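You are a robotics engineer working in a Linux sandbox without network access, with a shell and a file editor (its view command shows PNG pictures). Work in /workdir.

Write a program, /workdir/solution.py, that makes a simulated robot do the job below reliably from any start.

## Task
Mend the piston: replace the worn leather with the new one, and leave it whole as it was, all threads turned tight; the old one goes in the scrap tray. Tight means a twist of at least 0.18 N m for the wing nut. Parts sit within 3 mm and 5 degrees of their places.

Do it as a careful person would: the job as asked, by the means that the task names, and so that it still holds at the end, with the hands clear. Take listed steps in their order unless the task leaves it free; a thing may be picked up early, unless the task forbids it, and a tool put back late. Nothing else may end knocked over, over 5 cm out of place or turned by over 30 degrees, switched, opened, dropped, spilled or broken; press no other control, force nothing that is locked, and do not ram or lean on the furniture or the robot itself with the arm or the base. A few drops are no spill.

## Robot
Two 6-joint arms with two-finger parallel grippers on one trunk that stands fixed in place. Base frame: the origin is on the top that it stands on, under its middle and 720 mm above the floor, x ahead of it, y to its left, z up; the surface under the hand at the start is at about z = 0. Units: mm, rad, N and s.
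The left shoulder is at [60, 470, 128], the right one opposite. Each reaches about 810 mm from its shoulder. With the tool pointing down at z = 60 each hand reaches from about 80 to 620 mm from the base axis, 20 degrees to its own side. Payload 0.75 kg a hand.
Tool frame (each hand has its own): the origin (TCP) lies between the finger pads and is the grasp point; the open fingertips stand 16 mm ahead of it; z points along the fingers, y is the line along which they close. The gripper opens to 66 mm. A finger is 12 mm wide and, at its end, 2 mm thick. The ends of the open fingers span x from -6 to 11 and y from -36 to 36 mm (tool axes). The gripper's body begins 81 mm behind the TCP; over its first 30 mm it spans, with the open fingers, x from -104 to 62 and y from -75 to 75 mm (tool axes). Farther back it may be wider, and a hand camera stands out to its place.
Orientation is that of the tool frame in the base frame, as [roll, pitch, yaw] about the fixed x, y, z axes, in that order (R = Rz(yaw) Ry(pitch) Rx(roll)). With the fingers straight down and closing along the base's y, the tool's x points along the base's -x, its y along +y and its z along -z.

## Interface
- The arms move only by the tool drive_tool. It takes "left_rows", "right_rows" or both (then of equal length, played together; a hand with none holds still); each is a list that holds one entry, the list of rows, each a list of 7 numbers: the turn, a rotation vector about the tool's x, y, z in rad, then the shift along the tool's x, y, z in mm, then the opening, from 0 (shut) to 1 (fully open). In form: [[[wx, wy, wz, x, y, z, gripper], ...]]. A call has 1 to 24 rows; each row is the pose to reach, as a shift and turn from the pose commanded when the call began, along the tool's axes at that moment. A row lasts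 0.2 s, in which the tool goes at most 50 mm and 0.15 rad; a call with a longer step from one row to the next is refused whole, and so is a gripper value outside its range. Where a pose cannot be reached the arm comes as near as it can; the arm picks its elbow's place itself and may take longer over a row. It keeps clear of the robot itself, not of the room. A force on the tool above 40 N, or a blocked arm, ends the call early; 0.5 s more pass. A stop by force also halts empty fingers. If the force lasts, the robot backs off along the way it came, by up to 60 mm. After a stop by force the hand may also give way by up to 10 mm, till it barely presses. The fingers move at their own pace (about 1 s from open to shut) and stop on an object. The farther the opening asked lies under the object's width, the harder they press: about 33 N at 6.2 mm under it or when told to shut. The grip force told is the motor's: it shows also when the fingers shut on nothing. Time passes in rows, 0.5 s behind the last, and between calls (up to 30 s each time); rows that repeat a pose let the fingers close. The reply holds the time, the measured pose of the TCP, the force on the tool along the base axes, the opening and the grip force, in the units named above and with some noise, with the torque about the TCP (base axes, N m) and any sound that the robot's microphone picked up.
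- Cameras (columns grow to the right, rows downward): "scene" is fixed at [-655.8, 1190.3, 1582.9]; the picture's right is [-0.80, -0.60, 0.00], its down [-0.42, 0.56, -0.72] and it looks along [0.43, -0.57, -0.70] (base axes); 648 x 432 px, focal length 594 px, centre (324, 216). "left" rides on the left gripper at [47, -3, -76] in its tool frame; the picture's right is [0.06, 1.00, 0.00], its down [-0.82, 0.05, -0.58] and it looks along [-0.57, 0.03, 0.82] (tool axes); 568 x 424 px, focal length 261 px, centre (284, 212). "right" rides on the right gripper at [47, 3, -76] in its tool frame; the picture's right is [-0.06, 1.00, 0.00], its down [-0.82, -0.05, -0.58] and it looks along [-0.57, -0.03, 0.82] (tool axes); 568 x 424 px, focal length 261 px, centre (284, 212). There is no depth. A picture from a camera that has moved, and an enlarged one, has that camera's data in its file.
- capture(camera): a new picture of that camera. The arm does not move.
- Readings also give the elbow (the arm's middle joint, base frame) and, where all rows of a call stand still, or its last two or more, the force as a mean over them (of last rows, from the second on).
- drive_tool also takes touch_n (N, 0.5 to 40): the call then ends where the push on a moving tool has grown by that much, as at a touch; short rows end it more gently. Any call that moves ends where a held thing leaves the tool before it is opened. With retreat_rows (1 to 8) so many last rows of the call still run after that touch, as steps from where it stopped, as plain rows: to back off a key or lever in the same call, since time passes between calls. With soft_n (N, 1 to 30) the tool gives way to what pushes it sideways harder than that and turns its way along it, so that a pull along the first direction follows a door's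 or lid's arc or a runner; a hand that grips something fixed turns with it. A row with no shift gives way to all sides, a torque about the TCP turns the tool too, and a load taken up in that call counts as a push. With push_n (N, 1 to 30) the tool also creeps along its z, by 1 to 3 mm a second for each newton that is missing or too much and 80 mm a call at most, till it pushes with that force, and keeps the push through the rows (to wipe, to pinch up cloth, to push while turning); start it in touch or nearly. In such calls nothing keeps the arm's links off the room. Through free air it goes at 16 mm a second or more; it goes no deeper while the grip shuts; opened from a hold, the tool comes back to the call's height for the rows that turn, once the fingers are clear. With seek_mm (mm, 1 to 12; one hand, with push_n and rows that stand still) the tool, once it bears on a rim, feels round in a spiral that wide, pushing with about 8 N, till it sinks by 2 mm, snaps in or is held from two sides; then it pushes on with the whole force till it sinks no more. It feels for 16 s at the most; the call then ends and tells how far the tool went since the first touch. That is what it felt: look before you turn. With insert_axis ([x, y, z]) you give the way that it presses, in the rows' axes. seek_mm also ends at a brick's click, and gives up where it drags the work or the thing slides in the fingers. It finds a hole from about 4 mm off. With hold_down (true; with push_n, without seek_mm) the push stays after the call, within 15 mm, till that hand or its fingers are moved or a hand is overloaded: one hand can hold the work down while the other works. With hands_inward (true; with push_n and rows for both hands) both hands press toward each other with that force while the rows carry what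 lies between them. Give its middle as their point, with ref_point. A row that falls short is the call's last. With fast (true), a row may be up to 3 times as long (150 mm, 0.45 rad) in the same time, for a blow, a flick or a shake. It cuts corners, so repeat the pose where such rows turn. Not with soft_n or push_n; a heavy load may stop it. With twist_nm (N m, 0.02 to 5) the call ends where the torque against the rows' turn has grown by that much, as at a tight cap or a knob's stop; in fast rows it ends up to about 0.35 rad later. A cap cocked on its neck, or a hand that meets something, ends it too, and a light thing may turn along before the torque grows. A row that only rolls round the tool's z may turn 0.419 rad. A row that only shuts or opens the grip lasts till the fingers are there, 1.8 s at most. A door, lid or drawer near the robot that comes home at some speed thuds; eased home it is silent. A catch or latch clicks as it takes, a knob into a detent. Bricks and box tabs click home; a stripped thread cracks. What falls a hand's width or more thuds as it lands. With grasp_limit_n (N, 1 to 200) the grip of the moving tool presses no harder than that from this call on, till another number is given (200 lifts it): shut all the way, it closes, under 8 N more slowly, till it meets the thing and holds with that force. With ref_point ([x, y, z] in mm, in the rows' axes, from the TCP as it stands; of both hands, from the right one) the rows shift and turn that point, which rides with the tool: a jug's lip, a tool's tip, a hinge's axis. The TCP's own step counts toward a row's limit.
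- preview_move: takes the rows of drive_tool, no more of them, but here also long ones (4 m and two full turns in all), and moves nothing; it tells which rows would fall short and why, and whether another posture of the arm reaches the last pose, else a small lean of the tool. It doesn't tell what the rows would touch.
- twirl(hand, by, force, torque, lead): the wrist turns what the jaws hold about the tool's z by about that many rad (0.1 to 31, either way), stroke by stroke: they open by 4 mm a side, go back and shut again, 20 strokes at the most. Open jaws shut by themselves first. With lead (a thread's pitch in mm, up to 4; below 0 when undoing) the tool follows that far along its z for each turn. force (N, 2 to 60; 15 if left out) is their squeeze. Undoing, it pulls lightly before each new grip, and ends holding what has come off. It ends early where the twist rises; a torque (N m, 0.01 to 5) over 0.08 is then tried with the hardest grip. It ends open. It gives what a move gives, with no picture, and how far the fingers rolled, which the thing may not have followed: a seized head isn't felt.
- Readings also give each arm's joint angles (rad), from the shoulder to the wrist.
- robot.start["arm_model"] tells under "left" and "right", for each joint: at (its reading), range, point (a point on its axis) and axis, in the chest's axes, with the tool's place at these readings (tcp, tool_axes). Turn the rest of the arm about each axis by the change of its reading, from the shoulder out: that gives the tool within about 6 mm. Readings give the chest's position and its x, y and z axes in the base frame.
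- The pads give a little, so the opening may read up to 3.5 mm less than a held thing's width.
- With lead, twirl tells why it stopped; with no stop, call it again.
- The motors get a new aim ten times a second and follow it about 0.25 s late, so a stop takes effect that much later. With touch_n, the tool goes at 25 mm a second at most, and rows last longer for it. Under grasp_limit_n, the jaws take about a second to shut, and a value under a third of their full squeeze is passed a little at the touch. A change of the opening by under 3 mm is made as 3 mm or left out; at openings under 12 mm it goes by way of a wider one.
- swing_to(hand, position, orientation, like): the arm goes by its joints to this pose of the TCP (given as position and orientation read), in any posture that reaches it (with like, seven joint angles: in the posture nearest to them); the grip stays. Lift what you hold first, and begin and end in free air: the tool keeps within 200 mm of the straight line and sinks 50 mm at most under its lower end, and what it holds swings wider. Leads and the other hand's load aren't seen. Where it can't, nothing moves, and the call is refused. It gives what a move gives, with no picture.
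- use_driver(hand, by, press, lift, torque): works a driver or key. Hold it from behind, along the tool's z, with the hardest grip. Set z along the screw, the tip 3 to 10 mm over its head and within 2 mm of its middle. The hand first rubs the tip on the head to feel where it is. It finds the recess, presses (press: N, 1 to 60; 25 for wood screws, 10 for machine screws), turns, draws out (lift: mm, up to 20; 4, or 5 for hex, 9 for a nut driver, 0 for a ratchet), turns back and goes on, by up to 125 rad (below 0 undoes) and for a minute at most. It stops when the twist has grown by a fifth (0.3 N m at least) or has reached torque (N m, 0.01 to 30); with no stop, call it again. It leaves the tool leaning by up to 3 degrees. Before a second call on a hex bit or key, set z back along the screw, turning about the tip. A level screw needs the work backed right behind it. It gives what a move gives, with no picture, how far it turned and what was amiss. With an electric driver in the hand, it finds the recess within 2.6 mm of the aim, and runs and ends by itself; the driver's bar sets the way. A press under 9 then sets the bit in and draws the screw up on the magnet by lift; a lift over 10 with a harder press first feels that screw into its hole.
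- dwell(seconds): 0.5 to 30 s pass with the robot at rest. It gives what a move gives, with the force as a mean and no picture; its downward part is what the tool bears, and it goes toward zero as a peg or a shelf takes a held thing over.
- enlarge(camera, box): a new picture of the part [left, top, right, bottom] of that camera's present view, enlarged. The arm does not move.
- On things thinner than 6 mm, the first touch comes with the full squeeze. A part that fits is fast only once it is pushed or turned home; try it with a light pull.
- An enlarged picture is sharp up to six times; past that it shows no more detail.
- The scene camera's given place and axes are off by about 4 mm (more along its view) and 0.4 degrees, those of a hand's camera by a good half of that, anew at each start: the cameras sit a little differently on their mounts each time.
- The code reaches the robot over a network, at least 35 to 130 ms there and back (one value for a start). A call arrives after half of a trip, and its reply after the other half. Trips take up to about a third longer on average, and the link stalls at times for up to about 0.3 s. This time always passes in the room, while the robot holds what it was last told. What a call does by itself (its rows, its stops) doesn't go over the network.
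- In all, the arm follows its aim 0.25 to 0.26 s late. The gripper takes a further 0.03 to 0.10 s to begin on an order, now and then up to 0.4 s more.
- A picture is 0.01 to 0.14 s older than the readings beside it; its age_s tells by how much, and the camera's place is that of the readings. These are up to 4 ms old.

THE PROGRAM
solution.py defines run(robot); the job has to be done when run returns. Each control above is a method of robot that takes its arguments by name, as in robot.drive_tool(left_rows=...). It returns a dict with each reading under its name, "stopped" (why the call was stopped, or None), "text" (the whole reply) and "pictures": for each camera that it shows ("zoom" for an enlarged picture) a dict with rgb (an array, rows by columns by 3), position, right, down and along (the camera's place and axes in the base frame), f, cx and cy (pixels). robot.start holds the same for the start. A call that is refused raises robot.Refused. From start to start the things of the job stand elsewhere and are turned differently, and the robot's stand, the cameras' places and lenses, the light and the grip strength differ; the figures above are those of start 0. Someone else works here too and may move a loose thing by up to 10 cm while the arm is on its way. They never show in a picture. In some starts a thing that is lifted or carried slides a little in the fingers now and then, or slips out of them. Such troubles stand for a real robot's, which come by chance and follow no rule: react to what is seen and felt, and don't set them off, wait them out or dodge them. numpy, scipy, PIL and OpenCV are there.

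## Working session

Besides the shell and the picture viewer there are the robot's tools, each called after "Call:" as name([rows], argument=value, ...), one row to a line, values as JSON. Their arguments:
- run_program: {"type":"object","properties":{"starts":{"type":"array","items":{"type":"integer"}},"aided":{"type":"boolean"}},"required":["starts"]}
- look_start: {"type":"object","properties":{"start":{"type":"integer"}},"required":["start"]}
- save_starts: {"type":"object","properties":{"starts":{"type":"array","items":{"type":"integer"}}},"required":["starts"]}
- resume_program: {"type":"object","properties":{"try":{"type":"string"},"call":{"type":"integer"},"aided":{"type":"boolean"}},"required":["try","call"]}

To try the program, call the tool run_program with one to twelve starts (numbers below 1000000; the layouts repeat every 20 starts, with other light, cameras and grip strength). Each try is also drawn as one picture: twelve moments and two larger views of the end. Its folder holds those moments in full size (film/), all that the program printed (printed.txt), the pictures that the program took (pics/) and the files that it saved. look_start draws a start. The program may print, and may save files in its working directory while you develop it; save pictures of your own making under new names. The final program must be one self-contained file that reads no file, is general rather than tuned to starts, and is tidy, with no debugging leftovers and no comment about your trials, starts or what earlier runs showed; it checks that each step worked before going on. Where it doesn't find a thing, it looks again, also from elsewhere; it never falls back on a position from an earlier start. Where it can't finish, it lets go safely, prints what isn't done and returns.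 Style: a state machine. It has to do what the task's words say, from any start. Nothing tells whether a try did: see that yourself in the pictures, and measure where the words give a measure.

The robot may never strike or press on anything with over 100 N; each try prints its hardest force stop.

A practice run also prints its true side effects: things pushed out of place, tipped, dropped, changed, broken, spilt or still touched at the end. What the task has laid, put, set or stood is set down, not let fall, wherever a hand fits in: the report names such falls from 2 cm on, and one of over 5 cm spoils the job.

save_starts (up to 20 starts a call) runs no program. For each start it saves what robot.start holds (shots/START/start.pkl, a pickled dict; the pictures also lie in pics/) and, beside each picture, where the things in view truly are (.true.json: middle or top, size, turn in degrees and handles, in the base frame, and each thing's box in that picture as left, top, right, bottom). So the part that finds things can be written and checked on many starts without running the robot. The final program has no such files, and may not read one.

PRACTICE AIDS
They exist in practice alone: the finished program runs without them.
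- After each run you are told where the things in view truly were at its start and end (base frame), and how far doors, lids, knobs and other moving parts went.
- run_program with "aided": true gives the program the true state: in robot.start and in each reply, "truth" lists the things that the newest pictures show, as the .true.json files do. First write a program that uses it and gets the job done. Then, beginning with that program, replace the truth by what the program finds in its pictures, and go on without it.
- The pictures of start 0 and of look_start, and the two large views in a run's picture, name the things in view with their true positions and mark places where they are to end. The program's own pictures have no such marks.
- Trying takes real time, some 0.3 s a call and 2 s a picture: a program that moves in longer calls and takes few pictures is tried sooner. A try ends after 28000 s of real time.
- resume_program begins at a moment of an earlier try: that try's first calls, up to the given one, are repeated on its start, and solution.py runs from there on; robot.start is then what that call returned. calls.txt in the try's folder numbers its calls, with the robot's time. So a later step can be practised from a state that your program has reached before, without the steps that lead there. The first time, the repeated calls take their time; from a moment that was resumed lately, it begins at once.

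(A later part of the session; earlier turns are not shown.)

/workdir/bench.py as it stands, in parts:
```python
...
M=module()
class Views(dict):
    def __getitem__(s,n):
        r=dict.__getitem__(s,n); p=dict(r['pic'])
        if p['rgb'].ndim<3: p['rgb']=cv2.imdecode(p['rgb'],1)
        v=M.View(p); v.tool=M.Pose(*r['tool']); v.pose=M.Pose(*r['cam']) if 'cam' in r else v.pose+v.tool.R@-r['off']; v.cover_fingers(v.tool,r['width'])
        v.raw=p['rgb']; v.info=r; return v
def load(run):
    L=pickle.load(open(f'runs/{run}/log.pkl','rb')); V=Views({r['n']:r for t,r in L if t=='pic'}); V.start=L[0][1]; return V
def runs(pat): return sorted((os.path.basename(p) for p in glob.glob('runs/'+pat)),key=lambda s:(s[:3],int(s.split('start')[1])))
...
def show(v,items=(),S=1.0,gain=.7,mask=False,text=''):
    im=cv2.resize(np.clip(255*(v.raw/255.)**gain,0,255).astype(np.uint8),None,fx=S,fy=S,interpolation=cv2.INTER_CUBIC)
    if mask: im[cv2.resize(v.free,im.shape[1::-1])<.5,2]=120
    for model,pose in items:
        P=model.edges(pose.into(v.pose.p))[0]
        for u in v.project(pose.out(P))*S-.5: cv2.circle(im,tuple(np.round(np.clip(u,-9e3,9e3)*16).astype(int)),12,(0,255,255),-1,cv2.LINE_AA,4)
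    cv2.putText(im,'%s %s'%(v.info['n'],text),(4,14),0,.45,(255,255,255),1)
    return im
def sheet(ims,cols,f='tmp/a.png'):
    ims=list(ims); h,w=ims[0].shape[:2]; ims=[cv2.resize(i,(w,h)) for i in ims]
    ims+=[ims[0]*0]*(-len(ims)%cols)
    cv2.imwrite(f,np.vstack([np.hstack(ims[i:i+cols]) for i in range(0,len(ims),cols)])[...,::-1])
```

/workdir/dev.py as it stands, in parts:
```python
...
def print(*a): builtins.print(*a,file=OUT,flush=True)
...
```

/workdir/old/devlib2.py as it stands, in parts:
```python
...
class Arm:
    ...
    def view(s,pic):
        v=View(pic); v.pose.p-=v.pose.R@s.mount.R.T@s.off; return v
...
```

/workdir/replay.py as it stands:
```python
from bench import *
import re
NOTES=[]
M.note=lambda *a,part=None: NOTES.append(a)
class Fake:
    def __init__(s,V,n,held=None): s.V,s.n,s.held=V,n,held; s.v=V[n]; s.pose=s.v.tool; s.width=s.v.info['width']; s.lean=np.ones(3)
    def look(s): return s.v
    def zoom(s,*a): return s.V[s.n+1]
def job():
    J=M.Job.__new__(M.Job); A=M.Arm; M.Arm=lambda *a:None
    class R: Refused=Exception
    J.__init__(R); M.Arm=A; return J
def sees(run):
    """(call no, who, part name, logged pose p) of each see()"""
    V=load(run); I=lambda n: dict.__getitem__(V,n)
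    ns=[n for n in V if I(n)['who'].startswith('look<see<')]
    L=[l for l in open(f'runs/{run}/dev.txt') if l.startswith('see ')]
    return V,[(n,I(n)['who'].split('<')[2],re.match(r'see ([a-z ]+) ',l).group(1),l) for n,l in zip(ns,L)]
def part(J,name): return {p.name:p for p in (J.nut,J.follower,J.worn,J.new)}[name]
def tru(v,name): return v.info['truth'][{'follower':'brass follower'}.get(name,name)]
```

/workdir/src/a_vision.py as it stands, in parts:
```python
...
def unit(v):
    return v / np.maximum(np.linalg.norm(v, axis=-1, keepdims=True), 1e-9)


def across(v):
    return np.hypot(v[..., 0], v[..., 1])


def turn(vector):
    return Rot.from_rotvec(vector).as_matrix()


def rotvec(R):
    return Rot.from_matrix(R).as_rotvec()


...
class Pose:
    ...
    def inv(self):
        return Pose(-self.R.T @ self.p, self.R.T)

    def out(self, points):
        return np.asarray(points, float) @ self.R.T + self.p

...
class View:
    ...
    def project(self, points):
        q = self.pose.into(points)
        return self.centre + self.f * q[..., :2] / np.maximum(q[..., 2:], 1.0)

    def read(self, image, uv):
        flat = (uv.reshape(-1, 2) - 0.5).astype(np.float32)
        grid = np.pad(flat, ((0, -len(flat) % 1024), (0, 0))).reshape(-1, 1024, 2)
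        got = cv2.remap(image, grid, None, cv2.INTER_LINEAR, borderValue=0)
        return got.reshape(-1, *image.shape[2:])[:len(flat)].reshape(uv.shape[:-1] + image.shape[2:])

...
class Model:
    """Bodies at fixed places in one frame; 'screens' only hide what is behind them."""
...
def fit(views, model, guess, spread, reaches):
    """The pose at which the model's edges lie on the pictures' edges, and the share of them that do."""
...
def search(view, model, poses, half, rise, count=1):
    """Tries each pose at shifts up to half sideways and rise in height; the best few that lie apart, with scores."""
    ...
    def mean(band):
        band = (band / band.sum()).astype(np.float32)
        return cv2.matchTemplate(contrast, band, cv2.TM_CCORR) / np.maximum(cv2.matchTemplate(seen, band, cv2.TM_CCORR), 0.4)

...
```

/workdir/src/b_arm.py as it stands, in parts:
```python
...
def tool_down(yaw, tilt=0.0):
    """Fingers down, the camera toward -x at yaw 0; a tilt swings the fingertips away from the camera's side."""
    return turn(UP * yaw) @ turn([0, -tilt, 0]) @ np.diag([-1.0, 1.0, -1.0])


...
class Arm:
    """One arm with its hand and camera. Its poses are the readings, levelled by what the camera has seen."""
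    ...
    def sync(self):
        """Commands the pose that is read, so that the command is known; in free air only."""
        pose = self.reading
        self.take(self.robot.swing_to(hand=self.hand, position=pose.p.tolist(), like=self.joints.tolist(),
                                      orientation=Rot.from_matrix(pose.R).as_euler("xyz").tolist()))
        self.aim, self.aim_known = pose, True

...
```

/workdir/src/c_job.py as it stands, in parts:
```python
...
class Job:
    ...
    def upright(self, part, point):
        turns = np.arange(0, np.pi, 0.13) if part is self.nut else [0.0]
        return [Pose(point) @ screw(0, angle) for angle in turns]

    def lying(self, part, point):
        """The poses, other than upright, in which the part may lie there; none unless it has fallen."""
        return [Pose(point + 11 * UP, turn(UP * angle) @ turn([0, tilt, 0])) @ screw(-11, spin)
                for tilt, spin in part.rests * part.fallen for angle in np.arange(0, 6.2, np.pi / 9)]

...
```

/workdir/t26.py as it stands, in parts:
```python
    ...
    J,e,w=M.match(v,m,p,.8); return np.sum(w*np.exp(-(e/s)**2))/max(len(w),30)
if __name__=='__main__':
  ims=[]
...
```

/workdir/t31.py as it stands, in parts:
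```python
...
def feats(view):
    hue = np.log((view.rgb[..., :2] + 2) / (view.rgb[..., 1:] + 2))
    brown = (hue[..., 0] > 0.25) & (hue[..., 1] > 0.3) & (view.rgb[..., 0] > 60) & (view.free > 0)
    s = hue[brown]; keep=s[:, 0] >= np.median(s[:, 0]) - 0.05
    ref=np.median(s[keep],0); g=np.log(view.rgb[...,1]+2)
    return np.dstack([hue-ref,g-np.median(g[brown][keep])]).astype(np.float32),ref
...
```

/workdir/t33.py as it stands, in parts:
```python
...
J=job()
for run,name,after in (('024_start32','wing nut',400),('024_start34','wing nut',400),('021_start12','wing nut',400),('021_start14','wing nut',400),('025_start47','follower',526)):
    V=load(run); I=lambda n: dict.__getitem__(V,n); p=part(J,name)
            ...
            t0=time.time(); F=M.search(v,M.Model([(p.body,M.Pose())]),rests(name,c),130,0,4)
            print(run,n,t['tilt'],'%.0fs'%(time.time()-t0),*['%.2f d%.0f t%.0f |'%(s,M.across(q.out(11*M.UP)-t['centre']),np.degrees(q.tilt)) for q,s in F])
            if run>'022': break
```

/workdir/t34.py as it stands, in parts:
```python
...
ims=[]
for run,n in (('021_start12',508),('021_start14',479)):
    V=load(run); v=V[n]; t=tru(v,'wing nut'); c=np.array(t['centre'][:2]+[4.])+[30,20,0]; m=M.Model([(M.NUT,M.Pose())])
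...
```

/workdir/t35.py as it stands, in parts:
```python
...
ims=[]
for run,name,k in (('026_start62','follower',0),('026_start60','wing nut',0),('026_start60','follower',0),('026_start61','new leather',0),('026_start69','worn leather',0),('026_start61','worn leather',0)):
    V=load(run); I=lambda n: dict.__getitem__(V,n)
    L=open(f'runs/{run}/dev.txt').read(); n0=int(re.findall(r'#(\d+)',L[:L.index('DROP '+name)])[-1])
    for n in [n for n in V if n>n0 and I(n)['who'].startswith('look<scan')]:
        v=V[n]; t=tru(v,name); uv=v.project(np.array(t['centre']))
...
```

```bash
cd /workdir && cat > t36.py <<'E'
from replay import *
import time,sys
J=job()
def es(k):
    def edge_score(view, field, points, tangents):
        uv = view.project(points)
        t = M.unit(view.project(points + 0.1 * tangents) - uv)
        xx, xy, yy = np.moveaxis(view.read(field, uv), -1, 0)
        crosswise = xx * t[..., 1] ** 2 - 2 * xy * t[..., 0] * t[..., 1] + yy * t[..., 0] ** 2
        s=(2 * crosswise - xx - yy) / (xx + yy + 0.04 ** 2)
        way=(t[...,0]+1j*t[...,1])**2
        return s.mean(-1)-k*np.abs(((s-s.mean(-1,keepdims=True))*way).mean(-1))
    return edge_score
def cases():
  for run,name,key in (('026_start62','follower','DROP follower'),('026_start60','follower','DROP follower'),('026_start61','new leather','DROP new'),('026_start60','wing nut','DROP wing'),('021_start14','wing nut','STATE FIT_NUT'),('021_start12','wing nut','STATE FIT_NUT'),('025_start47','follower','follower slipped'),('026_start63','worn leather','DROP worn'),('026_start65','worn leather','DROP worn')):
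    V=load(run); I=lambda n: dict.__getitem__(V,n)
    L=open(f'runs/{run}/dev.txt').read(); n0=int(re.findall(r'#(\d+)',L[:L.index(key)])[-1]); c=0
    for n in [n for n in V if n>n0 and I(n)['who'].startswith('look<scan')]:
        v=V[n]; t=tru(v,name); uv=v.project(np.array(t['centre']))
        if v.read(v.free,uv[None])[0]>.9 and M.across(np.array(t['centre'])-v.tool.p-[25,0,0])<130:
            yield run,n,V,name,t; c+=1
            if c==2: break
if __name__=='__main__':
  for run,n,V,name,t in list(cases())[int(sys.argv[1])::2]:
    p=part(J,name); p.fallen=True; v=V[n]; c=v.tool.p*[1,1,0]+[25,0,6]
    G=J.lying(p,c)+J.upright(p,c)[::2]
    for k in (1.5,):
        M.edge_score=es(k); t0=time.time(); F=M.search(v,M.Model([(p.body,M.Pose())]),G,130,0,5)
        print(run[4:],n,name[:4],t['tilt'],'k',k,*['%.2f d%.0f t%.0f |'%(s,M.across(q.out(11*M.UP)-t['centre']),np.degrees(q.tilt)) for q,s in F])
E
(python t36.py 0 > tmp/o0 & python t36.py 1 > tmp/o1; wait); sort tmp/o0 tmp/o1
```

```text
start12 508 wing 0 k 1.5 0.57 d83 t90 | 0.53 d73 t90 | 0.51 d68 t90 | 0.49 d2 t23 | 0.48 d106 t90 |
start14 512 wing 180 k 1.5 0.67 d171 t90 | 0.59 d167 t90 | 0.42 d121 t90 | 0.41 d5 t90 | 0.40 d167 t90 |
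start14 576 wing 180 k 1.5 0.49 d117 t90 | 0.47 d65 t90 | 0.45 d2 t0 | 0.43 d80 t90 | 0.37 d78 t90 |
start47 550 foll 17 k 1.5 0.69 d9 t17 | 0.47 d20 t180 | 0.33 d67 t115 | 0.33 d40 t17 | 0.33 d10 t34 |
start47 559 foll 17 k 1.5 0.72 d6 t17 | 0.40 d148 t115 | 0.39 d8 t34 | 0.38 d157 t115 | 0.38 d152 t115 |
start60 179 wing 0 k 1.5 0.58 d5 t0 | 0.52 d90 t90 | 0.52 d150 t90 | 0.47 d60 t90 | 0.46 d22 t90 |
start60 241 wing 0 k 1.5 0.67 d64 t90 | 0.60 d3 t0 | 0.56 d81 t90 | 0.50 d85 t180 | 0.48 d26 t90 |
start60 420 foll 113 k 1.5 0.45 d92 t34 | 0.42 d111 t34 | 0.36 d99 t180 | 0.35 d115 t34 | 0.34 d145 t115 |
start61 523 new  180 k 1.5 0.79 d8 t34 | 0.76 d141 t34 | 0.37 d15 t34 | 0.36 d218 t34 | 0.36 d42 t34 |
start61 539 new  180 k 1.5 0.80 d0 t17 | 0.70 d112 t17 | 0.52 d124 t34 | 0.48 d152 t34 | 0.41 d136 t34 |
start62 231 foll 113 k 1.5 0.69 d65 t180 | 0.46 d71 t115 | 0.46 d78 t115 | 0.46 d24 t34 | 0.41 d6 t115 |
start62 248 foll 113 k 1.5 0.70 d60 t180 | 0.53 d2 t115 | 0.47 d72 t115 | 0.47 d26 t34 | 0.45 d45 t34 |
start63 281 worn 32 k 1.5 0.85 d7 t34 | 0.66 d103 t17 | 0.42 d145 t17 | 0.36 d9 t34 | 0.36 d15 t34 |
start63 329 worn 0 k 1.5 0.95 d8 t0 | 0.43 d49 t34 | 0.43 d57 t34 | 0.42 d15 t34 | 0.41 d21 t34 |
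start65 299 worn 40 k 1.5 0.70 d7 t34 | 0.65 d107 t34 | 0.41 d112 t34 | 0.36 d7 t34 | 0.31 d96 t34 |
start65 352 worn 0 k 1.5 0.91 d12 t17 | 0.43 d43 t34 | 0.41 d47 t17 | 0.39 d19 t34 | 0.39 d12 t34 |
```

```bash
cd /workdir && cat > t37.py <<'E'
from t36 import *
exec(open('t31.py').read().split('D={k')[0].split('import sys')[1])
M.edge_score=es(1.5); ims=[]
for run,n,V,name,t in cases():
    if t['tilt']<100: continue
    p=part(J,name); p.fallen=True; v=V[n+1]; c=np.array(t['centre'])-[0,0,9]; m=M.Model([(p.body,M.Pose())])
    q,s=M.search(v,m,J.lying(p,c),12,0)[0]; q,sh=M.fit([v],m,q,[4,4,2,.3,.3,.3],[3,2,1.5,1.2]); u=v.project(q.out(11*M.UP)).astype(int)
    F,_=feats(V[n]); uv=V[n].project(q.out(np.array([[0,0,z] for z in (6,10,14,18,22.)]))); f=np.median(V[n].read(F,uv),0)
    print(run,n,name,'%.2f %.2f t%.0f'%(s,sh,np.degrees(q.tilt)),f,'green %.2f'%(.75*f[1]-f[0]))
    a=np.pad(show(v,[(m,q)],S=3),((200,200),(200,200),(0,0))); ims.append(a[u[1]*3+50:u[1]*3+350,u[0]*3+50:u[0]*3+350])
sheet(ims,4)
res=[]
for run in runs('02[45]_*')[::2]:
    V,S=sees(run)
    for n,who,name,l in S:
        if who=='from_above' and float(l.split('[')[0].split()[-1])>.8:
            p=np.array(re.search(r'\[([^]]*)\]',l).group(1).split(),float); a=np.linspace(0,6.28,30); r,z={'follower':(16,6),'wing nut':(7,11)}.get(name,(16,4))
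            F,_=feats(V[n]); f=np.median(V[n].read(F,V[n].project(p+np.c_[r*np.cos(a),r*np.sin(a),0*a+z])),0); res.append((name,[*f,.75*f[1]-f[0]]))
for k in {r[0] for r in res}: x=np.array([r[1] for r in res if r[0]==k]); print(k,len(x),x.min(0),np.median(x,0),x.max(0))
E
python t37.py
```

```text
026_start62 231 follower 0.51 0.88 t113 [ 0.05  0.48 -0.28] green 0.32
026_start62 248 follower 0.55 0.92 t113 [ 0.02  0.37 -0.67] green 0.26
026_start60 420 follower 0.51 0.97 t112 [-0.09  0.31 -0.18] green 0.32
026_start61 523 new leather 0.85 0.83 t173 [-0.02  0.04  0.12] green 0.05
026_start61 539 new leather 0.78 0.74 t176 [-0.   -0.06 -0.77] green -0.04
021_start14 512 wing nut 0.36 0.83 t12 [-0.05 -0.17 -0.71] green -0.08
021_start14 576 wing nut 0.60 0.91 t13 [ 0.13  0.21 -1.14] green 0.03
follower 24 [-0.08  0.35 -1.72  0.12] [ 0.03  0.49 -0.52  0.35] [ 0.33  0.94 -0.14  0.51]
new leather 12 [ 0.16  0.22 -0.64 -0.05] [ 0.2   0.28 -0.55  0.03] [ 0.27  0.42 -0.38  0.07]
wing nut 20 [-0.35 -0.56 -0.9  -0.25] [-0.05 -0.33 -0.6  -0.15] [ 0.02 -0.15  0.18 -0.05]
```

View /workdir/tmp/a.png

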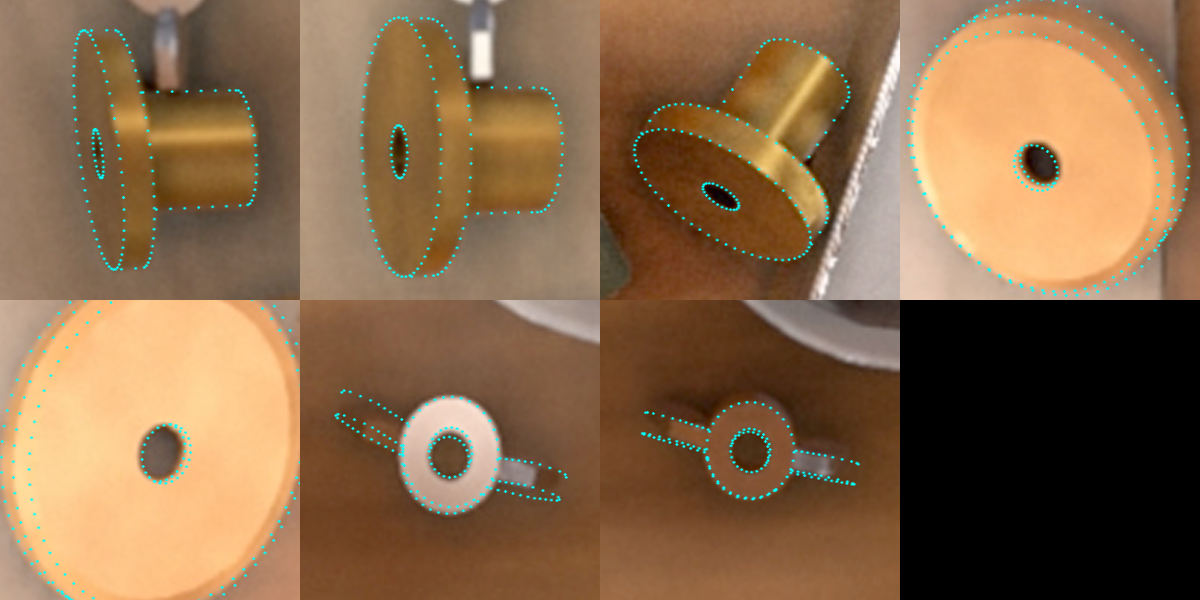

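```bash
cd /workdir && cat > t38.py <<'E'
from replay import *
ims=[]
for run,n in (('024_start35',278),('026_start61',523),('026_start69',299)):
    V=load(run); v=V[n]; T={}
    for k in V:
        if k<=n: T.update(dict.__getitem__(V,k)['truth'])
    t=T['clamped piston rod']; g=M.Pose(t['centre'][:2]+[0],M.turn(M.UP*np.radians(t['yaw'])))
    m=M.Model([(M.PLATE,M.Pose()),(M.ROD,M.Pose())]); q,s=M.fit([v],m,g,[20,20,20,.03,.03,.1],[10,6,4,3,2,1.5]); S=4
    im=show(v,[(m,q)],S=S)
    for (a,b,z0,z1) in ((30,22,14,58),):
        c=np.array([[x,y,z] for z in (z0,z1) for x,y in ((-a,-b),(a,-b),(a,b),(-a,b))]); u=(v.project(q.out(c))*S).astype(int)
        for i in range(4):
            for p1,p2 in ((i,(i+1)%4),(i+4,(i+1)%4+4),(i,i+4)): cv2.line(im,tuple(u[p1]),tuple(u[p2]),(255,0,0),1)
    u=(v.project(q.out(40*M.UP))*S).astype(int); a=np.pad(im,((300,300),(300,300),(0,0))); ims.append(a[u[1]+80:u[1]+520,u[0]+80:u[0]+520])
sheet(ims,3)
E
python t38.py; python - <<'E'
import pickle
L=pickle.load(open('/workdir/runs/026_start69/log.pkl','rb'))
print([l[:330] for l in open('/workdir/runs/026_start69/dev.txt') if 'slide<close_on<fetch' in l and len(l)>170][:1])
E
grep -l preview_move *.py old/*/*.py 2>/dev/null | head; grep -rh -i "preview" runs/*/printed.txt runs/*/dev.txt 2>/dev/null | cut -c1-300 | head -5
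```

```text
["  #322 slide<close_on<fetch l t 443.1 p [ 68.5 -46.2  89.9] lead [0 0 0 0 0 0] F [-0.6  0.1  1. ] Mz -0.01 q7 -0.06 w 64.8 0.1 left hand out of reach, approached as far as the arm can: row 1 (row 1: the arm would meet the robot's body; short by 2.0 mm and 0.07 rad)\n"]
```

View /workdir/tmp/a.png

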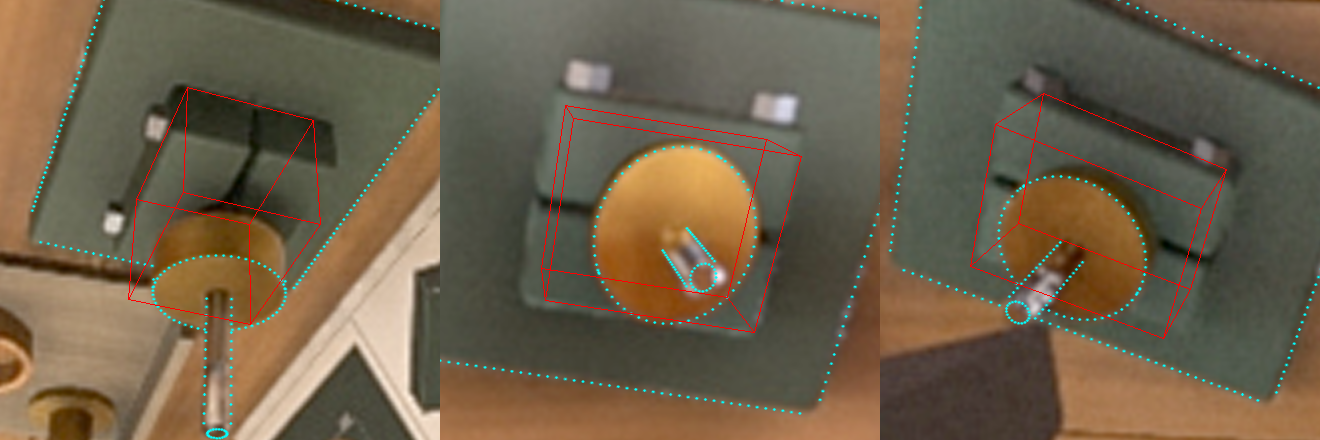

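```bash
cd /workdir && cat src/a_vision.py src/b_arm.py > solution.py && cat >> solution.py <<'E'
def run(robot):
    arm=Arm(robot,'left'); arm.sync()
    for p,yaw,tilt in (([73,-42,30],-1.5,.3),([73,-42,30],-1.5,-.3),([73,-42,30],-2.5,0),([250,100,30],-1,.5),([300,-250,30],-1,-.5)):
        s=arm.aim.inv()@Pose(p,tool_down(yaw,tilt))
        r=robot.preview_move(left_rows=[[[*rotvec(s.R).tolist(),*s.p.tolist(),1.0]]])
        print({k:(v if k!='pictures' else len(v)) for k,v in r.items()})
E
```

```text
(no output)
```

Call:
resume_program(try="026_start69", call=4, aided=true)

```text
start 69: the program ran to its end; ended at 5 s after 6 calls; force stops 0; side effects: none; picture: runs/027_start69/film.png
truly, at the start (base frame, mm): clamped piston rod middle [170.0, -26.0, 59.0], turned -110.0 degrees; new leather middle [183.0, -203.0, 17.0], turned -143.0 degrees; brass follower middle [170.0, -26.0, 89.0], turned -110.0 degrees; wing nut middle [170.0, -26.0, 115.0], turned -110.0 degrees; worn leather middle [170.0, -26.0, 79.0], turned -110.0 degrees; plunger scrap top [158.0, 181.0, 4.0], turned -106.0 degrees; piston leaflet middle [472.0, -2.0, 133.0], turned -88.0 degrees; spares board middle [214.0, -225.0, 15.0], turned -82.0 degrees; scrap tray middle [158.0, 181.0, 14.0], turned -106.0 degrees
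truly, at the end (base frame, mm): clamped piston rod middle [170.0, -26.0, 59.0], turned -110.0 degrees; new leather middle [183.0, -203.0, 17.0], turned -143.0 degrees; brass follower middle [170.0, -26.0, 89.0], turned -110.0 degrees; wing nut middle [170.0, -26.0, 115.0], turned -110.0 degrees; worn leather middle [170.0, -26.0, 79.0], turned -110.0 degrees; plunger scrap top [158.0, 181.0, 4.0], turned -106.0 degrees; spares board middle [214.0, -225.0, 15.0], turned -82.0 degrees; piston leaflet middle [472.0, -2.0, 133.0], turned -88.0 degrees; scrap tray middle [158.0, 181.0, 14.0], turned -106.0 degrees
30.0], 'yaw': -110.0, 'tilt': 0, 'foot_top_z': [74.0, 104.0]}, {'name': 'wing nut', 'centre': [170.0, -26.0, 115.0], 'size': [46.0, 19.0, 22.0], 'yaw': -110.0, 'tilt': 0, 'foot_top_z': [104.0, 126.0]}, {'name': 'worn leather', 'centre': [170.0, -26.0, 79.0], 'size': [56.0, 56.0, 18.0], 'yaw': -110.0, 'tilt': 0, 'foot_top_z': [70.0, 88.0]}, {'name': 'plunger scrap', 'top': [158.0, 181.0, 4.0], 'size': [124.0, 124.0], 'yaw': -106.0}, {'name': 'spares board', 'centre': [214.0, -225.0, 15.0], 'size': [160.0, 220.0, 30.0], 'yaw': -82.0, 'tilt': 0, 'foot_top_z': [0.0, 30.0]}, {'name': 'piston leaflet', 'centre': [472.0, -2.0, 133.0], 'size': [420.0, 193.0, 265.0], 'yaw': -88.0, 'tilt': 0, 'foot_top_z': [0.0, 265.0]}, {'name': 'scrap tray', 'centre': [158.0, 181.0, 14.0], 'size': [130.0, 130.0, 28.0], 'yaw': -106.0, 'tilt': 0, 'foot_top_z': [0.0, 28.0]}], 'pictures': 0}
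{'stopped': None, 'text': 'left hand would fall short: row 1 (row 1: joint 5 at its end (1 is at the shoulder); short by 314.0 mm and 0.698 rad; no clear posture reaches the last pose from here)', 'left hand would fall short': 'row 1 (row 1: joint 5 at its end (1 is at the shoulder); short by 314.0 mm and 0.698 rad; no clear posture reaches the last pose from here)', 'truth': [{'name': 'clamped piston rod', 'centre': [170.0, -26.0, 59.0], 'size': [140.0, 110.0, 118.0], 'yaw': -110.0, 'tilt': 0, 'foot_top_z': [0.0, 118.0]}, {'name': 'new leather', 'centre': [183.0, -203.0, 17.0], 'size': [56.0, 56.0, 18.0], 'yaw': -143.0, 'tilt': 0, 'foot_top_z': [8.0, 26.0]}, {'name': 'brass follower', 'centre': [170.0, -26.0, 89.0], 'size': [44.0, 44.0, 30.0], 'yaw': -110.0, 'tilt': 0, 'foot_top_z': [74.0, 104.0]}, {'name': 'wing nut', 'centre': [170.0, -26.0, 115.0], 'size': [46.0, 19.0, 22.0], 'yaw': -110.0, 'tilt': 0, 'foot_top_z': [104.0, 126.0]}, {'name': 'worn leather', 'centre': [170.0, -26.0, 79.0], 'size': [56.0, 56.0, 18.0], 'yaw': -110.0, 'tilt': 0, 'foot_top_z': [70.0, 88.0]}, {'name': 'plunger scrap', 'top': [158.0, 181.0, 4.0], 'size': [124.0, 124.0], 'yaw': -106.0}, {'name': 'spares board', 'centre': [214.0, -225.0, 15.0], 'size': [160.0, 220.0, 30.0], 'yaw': -82.0, 'tilt': 0, 'foot_top_z': [0.0, 30.0]}, {'name': 'piston leaflet', 'centre': [472.0, -2.0, 133.0], 'size': [420.0, 193.0, 265.0], 'yaw': -88.0, 'tilt': 0, 'foot_top_z': [0.0, 265.0]}, {'name': 'scrap tray', 'centre': [158.0, 181.0, 14.0], 'size': [130.0, 130.0, 28.0], 'yaw': -106.0, 'tilt': 0, 'foot_top_z': [0.0, 28.0]}], 'pictures': 0}
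```

```bash
cd /workdir && ls && wc -l src/*.py && cat mk.sh mki.sh && cat src/a_vision.py
```

```text
arm1.py
bench.py
dev.py
ed.py
exp4.py
exp6.py
exp7.py
exp8.py
inject.py
kin1.py
lg.sh
mk.sh
mki.sh
old
ov.sh
ovi.sh
pics
replay.py
runs
shots
solution.py
src
start0
t13.py
t14.py
t15.py
t16.py
t17.py
t18.py
t19.py
t20.py
t21.py
t22.py
t23.py
t24.py
t25.py
t26.py
t27.py
t28.py
t28b.py
t29.py
t30.py
t31.py
t31b.py
t32.py
t32b.py
t33.py
t34.py
t35.py
t36.py
t37.py
t38.py
tmp
vis1.py
  395 src/a_vision.py
  203 src/b_arm.py
  668 src/c_job.py
 1266 total
cd /workdir; cat src/*.py dev.py > solution.py; python -c "import solution" && python -m pyflakes solution.py 2>/dev/null; rm -f dev.txt
cd /workdir; cat src/*.py dev.py inject.py > solution.py; python -c "import solution" && python -m pyflakes solution.py 2>/dev/null; rm -f dev.txt
from collections import Counter
from contextlib import suppress
from dataclasses import dataclass
from enum import Enum

import cv2
import numpy as np
from scipy.spatial.transform import Rotation as Rot

UP = np.array([0.0, 0.0, 1.0])


def unit(v):
    return v / np.maximum(np.linalg.norm(v, axis=-1, keepdims=True), 1e-9)


def across(v):
    return np.hypot(v[..., 0], v[..., 1])


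def turn(vector):
    return Rot.from_rotvec(vector).as_matrix()


def rotvec(R):
    return Rot.from_matrix(R).as_rotvec()


def wrap(angle, period=2 * np.pi):
    return (angle + period / 2) % period - period / 2


def between(a, b):
    """The smallest rotation that takes direction a to direction b."""
    axis = np.cross(a, b)
    return turn(unit(axis) * np.arctan2(np.linalg.norm(axis), a @ b))


class Pose:
    def __init__(self, p=(0, 0, 0), R=np.eye(3)):
        self.p, self.R = np.array(p, float), np.array(R, float)

    def __matmul__(self, other):
        return Pose(self.out(other.p), self.R @ other.R)

    def __add__(self, shift):
        return Pose(self.p + shift, self.R)

    def inv(self):
        return Pose(-self.R.T @ self.p, self.R.T)

    def out(self, points):
        return np.asarray(points, float) @ self.R.T + self.p

    def into(self, points):
        return (np.asarray(points, float) - self.p) @ self.R

    @property
    def axis(self):
        return self.R[:, 2]

    @property
    def tilt(self):
        return np.arccos(np.clip(self.R[2, 2], -1, 1))

    @property
    def yaw(self):
        return np.arctan2(self.R[1, 0], self.R[0, 0])


def screw(z, angle=0.0):
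    return Pose(UP * z, turn(UP * angle))


class View:
    def __init__(self, picture):
        axes = np.column_stack([picture[k] for k in ("right", "down", "along")])
        self.pose = Pose(picture["position"], Rot.from_matrix(axes).as_matrix())
        self.f, self.centre = picture["f"], np.array([picture["cx"], picture["cy"]])
        self.rgb = cv2.GaussianBlur(picture["rgb"].astype(np.float32), (0, 0), 0.7)
        self.log = np.log(self.rgb + 12)
        self.free = np.ones(self.rgb.shape[:2], np.float32)
        self.size = np.array(self.free.shape[::-1])
        self.tool, self.gap = self.pose, 0.0

    def project(self, points):
        q = self.pose.into(points)
        return self.centre + self.f * q[..., :2] / np.maximum(q[..., 2:], 1.0)

    def read(self, image, uv):
        flat = (uv.reshape(-1, 2) - 0.5).astype(np.float32)
        grid = np.pad(flat, ((0, -len(flat) % 1024), (0, 0))).reshape(-1, 1024, 2)
        got = cv2.remap(image, grid, None, cv2.INTER_LINEAR, borderValue=0)
        return got.reshape(-1, *image.shape[2:])[:len(flat)].reshape(uv.shape[:-1] + image.shape[2:])

    def cover(self, points):
        hull = cv2.convexHull(np.clip(self.project(points), -9e3, 9e3).astype(np.int32))
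        cv2.fillConvexPoly(self.free, hull, 0)

    def cover_body(self, body, pose):
        self.cover(pose.out(np.concatenate([points for points, _ in body.lines(pose.into(self.pose.p))])))

    def cover_fingers(self, tool, width):
        self.tool, self.gap = tool, width / 2 + 1.5
        corners = np.array([[9, -0.7, 16.5], [-2, -0.7, 16.5], [-35, 7.5, -70], [28, 41, -58],
                            [28, 110, -58], [-35, 110, -70], [17, 22, -18]]) + [0, width / 2, 0]
        for side in (-1, 1):
            self.cover(tool.out(corners * [1, side, 1]))

    def shows(self, points, lines):
        """Whether each point's line of pixels is in plain sight; the fingers hide nothing that lies between them."""
        inside = ((lines > 1) & (lines < self.size - 1)).all((1, 2))
        return (self.read(self.free, lines).min(1) > 0.99) | inside & (np.abs(self.tool.into(points)[:, 1]) < self.gap)

    def tensor(self, blur):
        g = cv2.GaussianBlur(self.log, (0, 0), blur)
        gx, gy = (cv2.Sobel(g, cv2.CV_32F, *d, scale=0.125 * (0.7 + blur)) for d in ((1, 0), (0, 1)))
        return np.stack([(gx * gx).sum(2), (gx * gy).sum(2), (gy * gy).sum(2)], -1) * self.free[..., None]


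def segment(a, b, step=2.0):
    a, b = np.array(a, float), np.array(b, float)
    n = max(2, int(np.linalg.norm(b - a) / step))
    return a + ((np.arange(n) + 0.5) / n)[:, None] * (b - a), np.tile(unit(b - a), (n, 1))


class Outline:
    """A polygon in (r, z), with a quick test of what lies inside it."""

    def __init__(self, corners):
        self.corners = np.array(corners, float)
        self.map = np.zeros((1302, 302), np.uint8)
        cv2.fillPoly(self.map, [np.round(self.corners * 10 + [0, 1]).astype(np.int32)], 1)
        self.map = cv2.erode(self.map, np.ones((3, 3), np.uint8))

    def holds(self, r, z):
        return self.map[np.clip(z * 10 + 1.5, 0, 1301).astype(int), np.clip(r * 10 + 0.5, 0, 301).astype(int)] > 0

    def sides(self):
        return zip(self.corners, np.roll(self.corners, -1, 0))


class Turned:
    """A solid of revolution, with or without a pair of flat wings along its x."""

    def __init__(self, profile, rings, wing=None):
        self.profile, self.rings, self.wing = Outline(profile), rings, wing and Outline(wing)

    def holds(self, q):
        inside = self.profile.holds(np.hypot(q[..., 0], q[..., 1]), q[..., 2])
        if self.wing:
            inside |= (np.abs(q[..., 1]) < 1.9) & self.wing.holds(np.abs(q[..., 0]), q[..., 2])
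        return inside

    def lines(self, eye):
        corners = self.profile.corners
        for r, z in corners[self.rings] if unit(eye)[2] > 0.4 else corners[corners[:, 0] > 0]:
            a = np.linspace(0, 2 * np.pi, int(16 + 2 * r), endpoint=False)
            yield np.c_[r * np.cos(a), r * np.sin(a), 0 * a + z], np.c_[-np.sin(a), np.cos(a), 0 * a]
        for (r, z0), (r1, z1) in self.profile.sides():
            if r == r1 and z1 > z0 + 5 and np.hypot(*eye[:2]) > 1.2 * r:
                for side in (-1, 1):
                    a = np.arctan2(eye[1], eye[0]) + side * np.arccos(r / np.hypot(*eye[:2]))
                    yield segment(*([r * np.cos(a), r * np.sin(a), z] for z in (z0, z1)), 3.0)
        if self.wing:
            for (r0, z0), (r1, z1) in list(self.wing.sides())[:-1]:
                for x in (-1, 1):
                    for y in (-2, 2):
                        yield segment([x * r0, y, z0], [x * r1, y, z1])


class Squeezed:
    """A body that has been pressed to a share of its width along its y."""

    def __init__(self, body, share):
        self.body, self.scale = body, np.array([1, share, 1])

    def holds(self, q):
        return self.body.holds(q / self.scale)

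    def lines(self, eye):
        for p, t in self.body.lines(eye / self.scale):
            yield p * self.scale, unit(t * self.scale)


class Slab:
    """A flat box on the table, seen by its outline; its edges are rounded."""

    def __init__(self, a, b, top, radius, material):
        self.a, self.b, self.top, self.radius, self.material = a, b, top, radius, material

    def holds(self, q):
        return np.zeros(q.shape[:-1], bool)

    def lines(self, eye):
        a, b, top, rho = self.a, self.b, self.top, self.radius
        for n, reach, half in (([1, 0, 0], a, b), ([0, 1, 0], b, a), ([-1, 0, 0], a, b), ([0, -1, 0], b, a)):
            n = np.array(n, float)
            t = np.cross(UP, n)
            m = unit(np.cross(t, eye - n * reach - UP * top / 2))
            m *= np.sign(m @ n)
            mid = n * (reach - rho) + UP * (top - rho if m[2] > 0 else rho) + rho * m
            yield segment(mid + t * (4 - half), mid + t * (half - 4), 3.0)


class Model:
    """Bodies at fixed places in one frame; 'screens' only hide what is behind them."""

    def __init__(self, bodies, screens=()):
        self.bodies, self.screens = list(bodies), list(screens)

    def edges(self, eye):
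        P, T, K = [], [], []
        for body, place in self.bodies:
            for p, t in body.lines(place.into(eye)):
                P.append(place.out(p))
                T.append(t @ place.R.T)
                K.append(np.full(len(p), isinstance(body, Slab)))
        P, T, K = map(np.concatenate, (P, T, K))
        steps = np.r_[np.arange(0.7, 30, 0.7), np.arange(30, 170, 2.0)]
        rays = P[:, None] + unit(eye - P)[:, None] * steps[:, None]
        seen = np.ones(len(P), bool)
        for body, place in self.bodies + self.screens:
            seen &= ~body.holds(place.into(rays)).any(1)
        return P[seen], T[seen], K[seen]


PLATE = Slab(70, 55, 14, 3, "paint")
BOARD = Slab(80, 110, 8, 1, "pale")
TRAY = Slab(65, 65, 28, 1, "steel")
ROD = Turned([(0, 64), (20.9, 64), (20.9, 70), (3.9, 70), (3.9, 116.3), (2.85, 118), (0, 118)], [2, 5])
LEATHER = Turned([(4.5, 0), (25.5, 0), (27.8, 4), (27.8, 18), (24.45, 18), (24.45, 4), (4.5, 4)], [3, 4, 6])
FOLLOWER = Turned([(4.5, 0), (21.95, 0), (21.95, 6), (10.9, 6), (10.9, 30), (4.5, 30)], [2, 3, 4, 5])
HUB = Turned([(4.25, 0), (9.4, 0), (9.4, 11), (4.25, 11)], [0, 1, 2, 3])
NUT = Turned(HUB.profile.corners, HUB.rings, [(9, 0), (18, 8), (23, 17), (22, 22), (16, 21), (9, 11)])


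def match(view, model, pose, reach):
    """Looks across each edge of the model for the nearest edge of the picture."""
    P, T, slab = model.edges(pose.into(view.pose.p))
    W = pose.out(P)
    uv = view.project(W)
    t = unit(view.project(pose.out(P + 0.1 * T)) - uv)
    n = np.c_[-t[:, 1], t[:, 0]]
    q = view.pose.into(W)
    scale = view.f / q[:, 2]
    span = max(2.5, reach * np.median(scale))
    s = np.arange(-np.ceil(span) - 1, np.ceil(span) + 1.1, 0.5)
    line = uv[:, None] + s[:, None] * n[:, None]
    band = line[:, :, None] + np.array([-1.0, 0, 1])[:, None] * t[:, None, None]
    colour = view.read(view.rgb, band).mean(2)
    change = colour[:, 2:] - colour[:, :-2]
    slope = np.linalg.norm(change / (colour.mean(1, keepdims=True) + 12), axis=-1)
    slope = np.where(slab[:, None], np.maximum(change[..., 0] - change[..., 1], 0) / 50, slope)
    s = s[2:-2]
    a, b, c = slope[:, :-2], slope[:, 1:-1], slope[:, 2:]
    merit = np.where((b > a) & (b >= c), b, 0) * np.exp(-(s / span) ** 2)
    i, j = np.arange(len(P)), merit.argmax(1)
    a, b, c = a[i, j], b[i, j], c[i, j]
    off = s[j] + 0.25 * (a - c) / np.minimum(a - 2 * b + c, -1e-6)
    free = view.shows(W, line)
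    weight = np.where(merit[i, j] > 0, b * b / (b * b + 0.04 ** 2), 0)
    g = np.c_[n, -(n * q[:, :2]).sum(1) / q[:, 2]] @ view.pose.R.T
    return np.c_[g, np.cross(W - pose.p, g)][free], (off / scale)[free], weight[free]


def fit(views, model, guess, spread, reaches):
    """The pose at which the model's edges lie on the pictures' edges, and the share of them that do."""
    pose = guess
    prior = np.diag(1 / np.square(spread))
    for reach in reaches:
        J, e, w = map(np.concatenate, zip(*[match(v, model, pose, reach) for v in views]))
        drift = np.r_[pose.p - guess.p, rotvec(pose.R @ guess.R.T)]
        step = np.zeros(6)
        for soft in (reach, reach / 2, reach / 3, reach / 4):
            u = w / (1 + ((e - J @ step) / soft) ** 2) ** 2
            step = np.linalg.solve((J.T * u) @ J + prior, (J.T * u) @ e - prior @ drift)
        pose = Pose(pose.p + step[:3], turn(step[3:]) @ pose.R)
    return pose, np.sum(w * (np.abs(e - J @ step) < reach)) / max(len(w), 30)


def fit_finely(view, model, guess, spread):
    """Like fit, from several depths, since a part that is nearer looks much like one that is larger."""
    def closeness(found):
        _, e, w = match(view, model, found[0], 0.8)
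        return np.sum(w * np.exp(-(e / 0.25) ** 2)) / max(len(w), 30)

    ray = unit(guess.out(10 * UP) - view.pose.p)
    return max((fit([view], model, guess + depth * ray, spread, [1.2, 1, 0.8, 0.6, 0.6]) for depth in (-8, -4, 0, 4, 8)),
               key=closeness)


def edge_score(view, field, points, tangents):
    uv = view.project(points)
    t = unit(view.project(points + 0.1 * tangents) - uv)
    xx, xy, yy = np.moveaxis(view.read(field, uv), -1, 0)
    crosswise = xx * t[..., 1] ** 2 - 2 * xy * t[..., 0] * t[..., 1] + yy * t[..., 0] ** 2
    return ((2 * crosswise - xx - yy) / (xx + yy + 0.04 ** 2)).mean(-1)


def grid(half, step, rise=0.0):
    s, z = (np.arange(-round(h / d), round(h / d) + 1) * d for h, d in ((half, step), (rise, 1.5 * step)))
    return np.stack(np.meshgrid(s, s, z), -1).reshape(-1, 3)


def search(view, model, poses, half, rise, count=1):
    """Tries each pose at shifts up to half sideways and rise in height; the best few that lie apart, with scores."""
    field, scores = view.tensor(1.5), []
    shifts = grid(half, 2.5 * max(view.pose.into(poses[0].p)[2], 80) / view.f, rise)
    for pose in poses:
        P, T, _ = model.edges(pose.into(view.pose.p))
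        P, T = pose.out(P), T @ pose.R.T
        scores.append(np.concatenate([edge_score(view, field, P + part[:, None], T)
                                      for part in np.array_split(shifts, 1 + len(shifts) // 2000)]))
    which, score, found = np.argmax(scores, 0), np.max(scores, 0), []
    for _ in range(count):
        i = score.argmax()
        found.append((poses[which[i]] + shifts[i], score[i]))
        score = np.where(across(shifts - shifts[i]) < 12, -1, score)
    return found


def search_lean(view, model, pose):
    P, T, slab = model.edges(pose.into(view.pose.p))
    P, T = P[~slab], T[~slab]
    leans = np.radians(grid(4, 0.25))
    score = edge_score(view, view.tensor(0.5), pose.out(P + np.cross(leans[:, None], P - 8 * UP)), T @ pose.R.T)
    R = turn(leans[score.argmax()])
    return pose @ Pose(8 * UP - R @ UP * 8, R)


def materials(view):
    """Masks of the table's wood, the stand's green paint, the pale board and bare steel, by their hue beside wood."""
    hue = np.log((view.rgb[..., :2] + 2) / (view.rgb[..., 1:] + 2))
    brown = (hue[..., 0] > 0.25) & (hue[..., 1] > 0.3) & (view.rgb[..., 0] > 60) & (view.free > 0)
    sample = hue[brown] if brown.any() else np.array([[0.5, 0.6]])
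    red, yellow = np.moveaxis(hue - np.median(sample[sample[:, 0] >= np.median(sample[:, 0]) - 0.05], 0), -1, 0)
    green = 0.75 * yellow - red     # much the same in light and shade
    wood = (np.abs(red - 0.1) < 0.23) & (np.abs(green) < 0.2)
    paint = (red < -0.15) & (green > 0.1) & (view.rgb[..., 1] > 15)
    pale = ~paint & (np.abs(red + 0.255) < 0.125) & (yellow > -0.45)
    masks = dict(wood=wood, paint=paint, pale=pale, steel=~wood & ~paint & ~pale & (yellow < -0.3))
    return {name: (mask * view.free).astype(np.float32) for name, mask in masks.items()}


def is_tan(view, leather):
    """Whether the rim of the leather at this pose has the colour of a new one; a worn one is dark grey."""
    a = np.linspace(0, 2 * np.pi, 40)
    colour = view.read(view.log, view.project(leather.out(np.c_[26 * np.cos(a), 25 * np.sin(a), 0 * a + 18])))
    return np.median(colour[:, 0] - colour[:, 2]) > 0.6


def find_box(view, box, centre, half):
    """Where the box's outline best parts its material from the table's wood, and how well (2 at best)."""
    masks = materials(view)
    s = np.arange(-half - 150, half + 151, 2.0)
    X, Y = np.meshgrid(centre[0] + s, centre[1] + s)
    uv = view.project(np.stack([X, Y, np.full(X.shape, 0.8 * box.top)], -1))
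    contrast, seen = view.read(masks[box.material] - masks["wood"], uv), view.read(view.free, uv)

    def mean(band):
        band = (band / band.sum()).astype(np.float32)
        return cv2.matchTemplate(contrast, band, cv2.TM_CCORR) / np.maximum(cv2.matchTemplate(seen, band, cv2.TM_CCORR), 0.4)

    k = np.arange(-75, 76) * 2.0
    best = (None, -9.0)
    for yaw in np.radians(np.arange(0, 180, 3)):
        u = np.abs(k * np.cos(yaw) + k[:, None] * np.sin(yaw))
        v = np.abs(-k * np.sin(yaw) + k[:, None] * np.cos(yaw))
        d = np.maximum(u - box.a, v - box.b)
        score = mean((d < 0) & (d > -20)) - mean((d > 0) & (d < 14))
        i, j = np.unravel_index(score.argmax(), score.shape)
        if score[i, j] > best[1]:
            best = Pose([X[i + 75, j + 75], Y[i + 75, j + 75], 0], turn(UP * yaw)), score[i, j]
    return best


class Fingers:
    """The outline of the open fingers as the hand's own camera sees it."""

    def holds(self, q):
        return np.zeros(q.shape[:-1], bool)

    def lines(self, eye):
        for s in (-1, 1):
            yield segment([6.6, s * 32.9, 15.9], [0, s * 32.9, 15.9], 0.8)
            yield segment([-2.6, s * 33.2, 12.8], [-19, s * 37.8, -32], 2.4)
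            yield segment([13.2, s * 45.4, -8.4], [8.6, s * 35.6, 14.3], 1.3)


def find_fingers(view, tool):
    model = Model([(Fingers(), Pose())])
    guess, _ = search(view, model, [tool], 8, 8)[0]
    pose, share = fit([view], model, guess, [5, 5, 5, .002, .002, .002], [1.5, 1, .8, .6])
    return tool.into(pose.p), share
```

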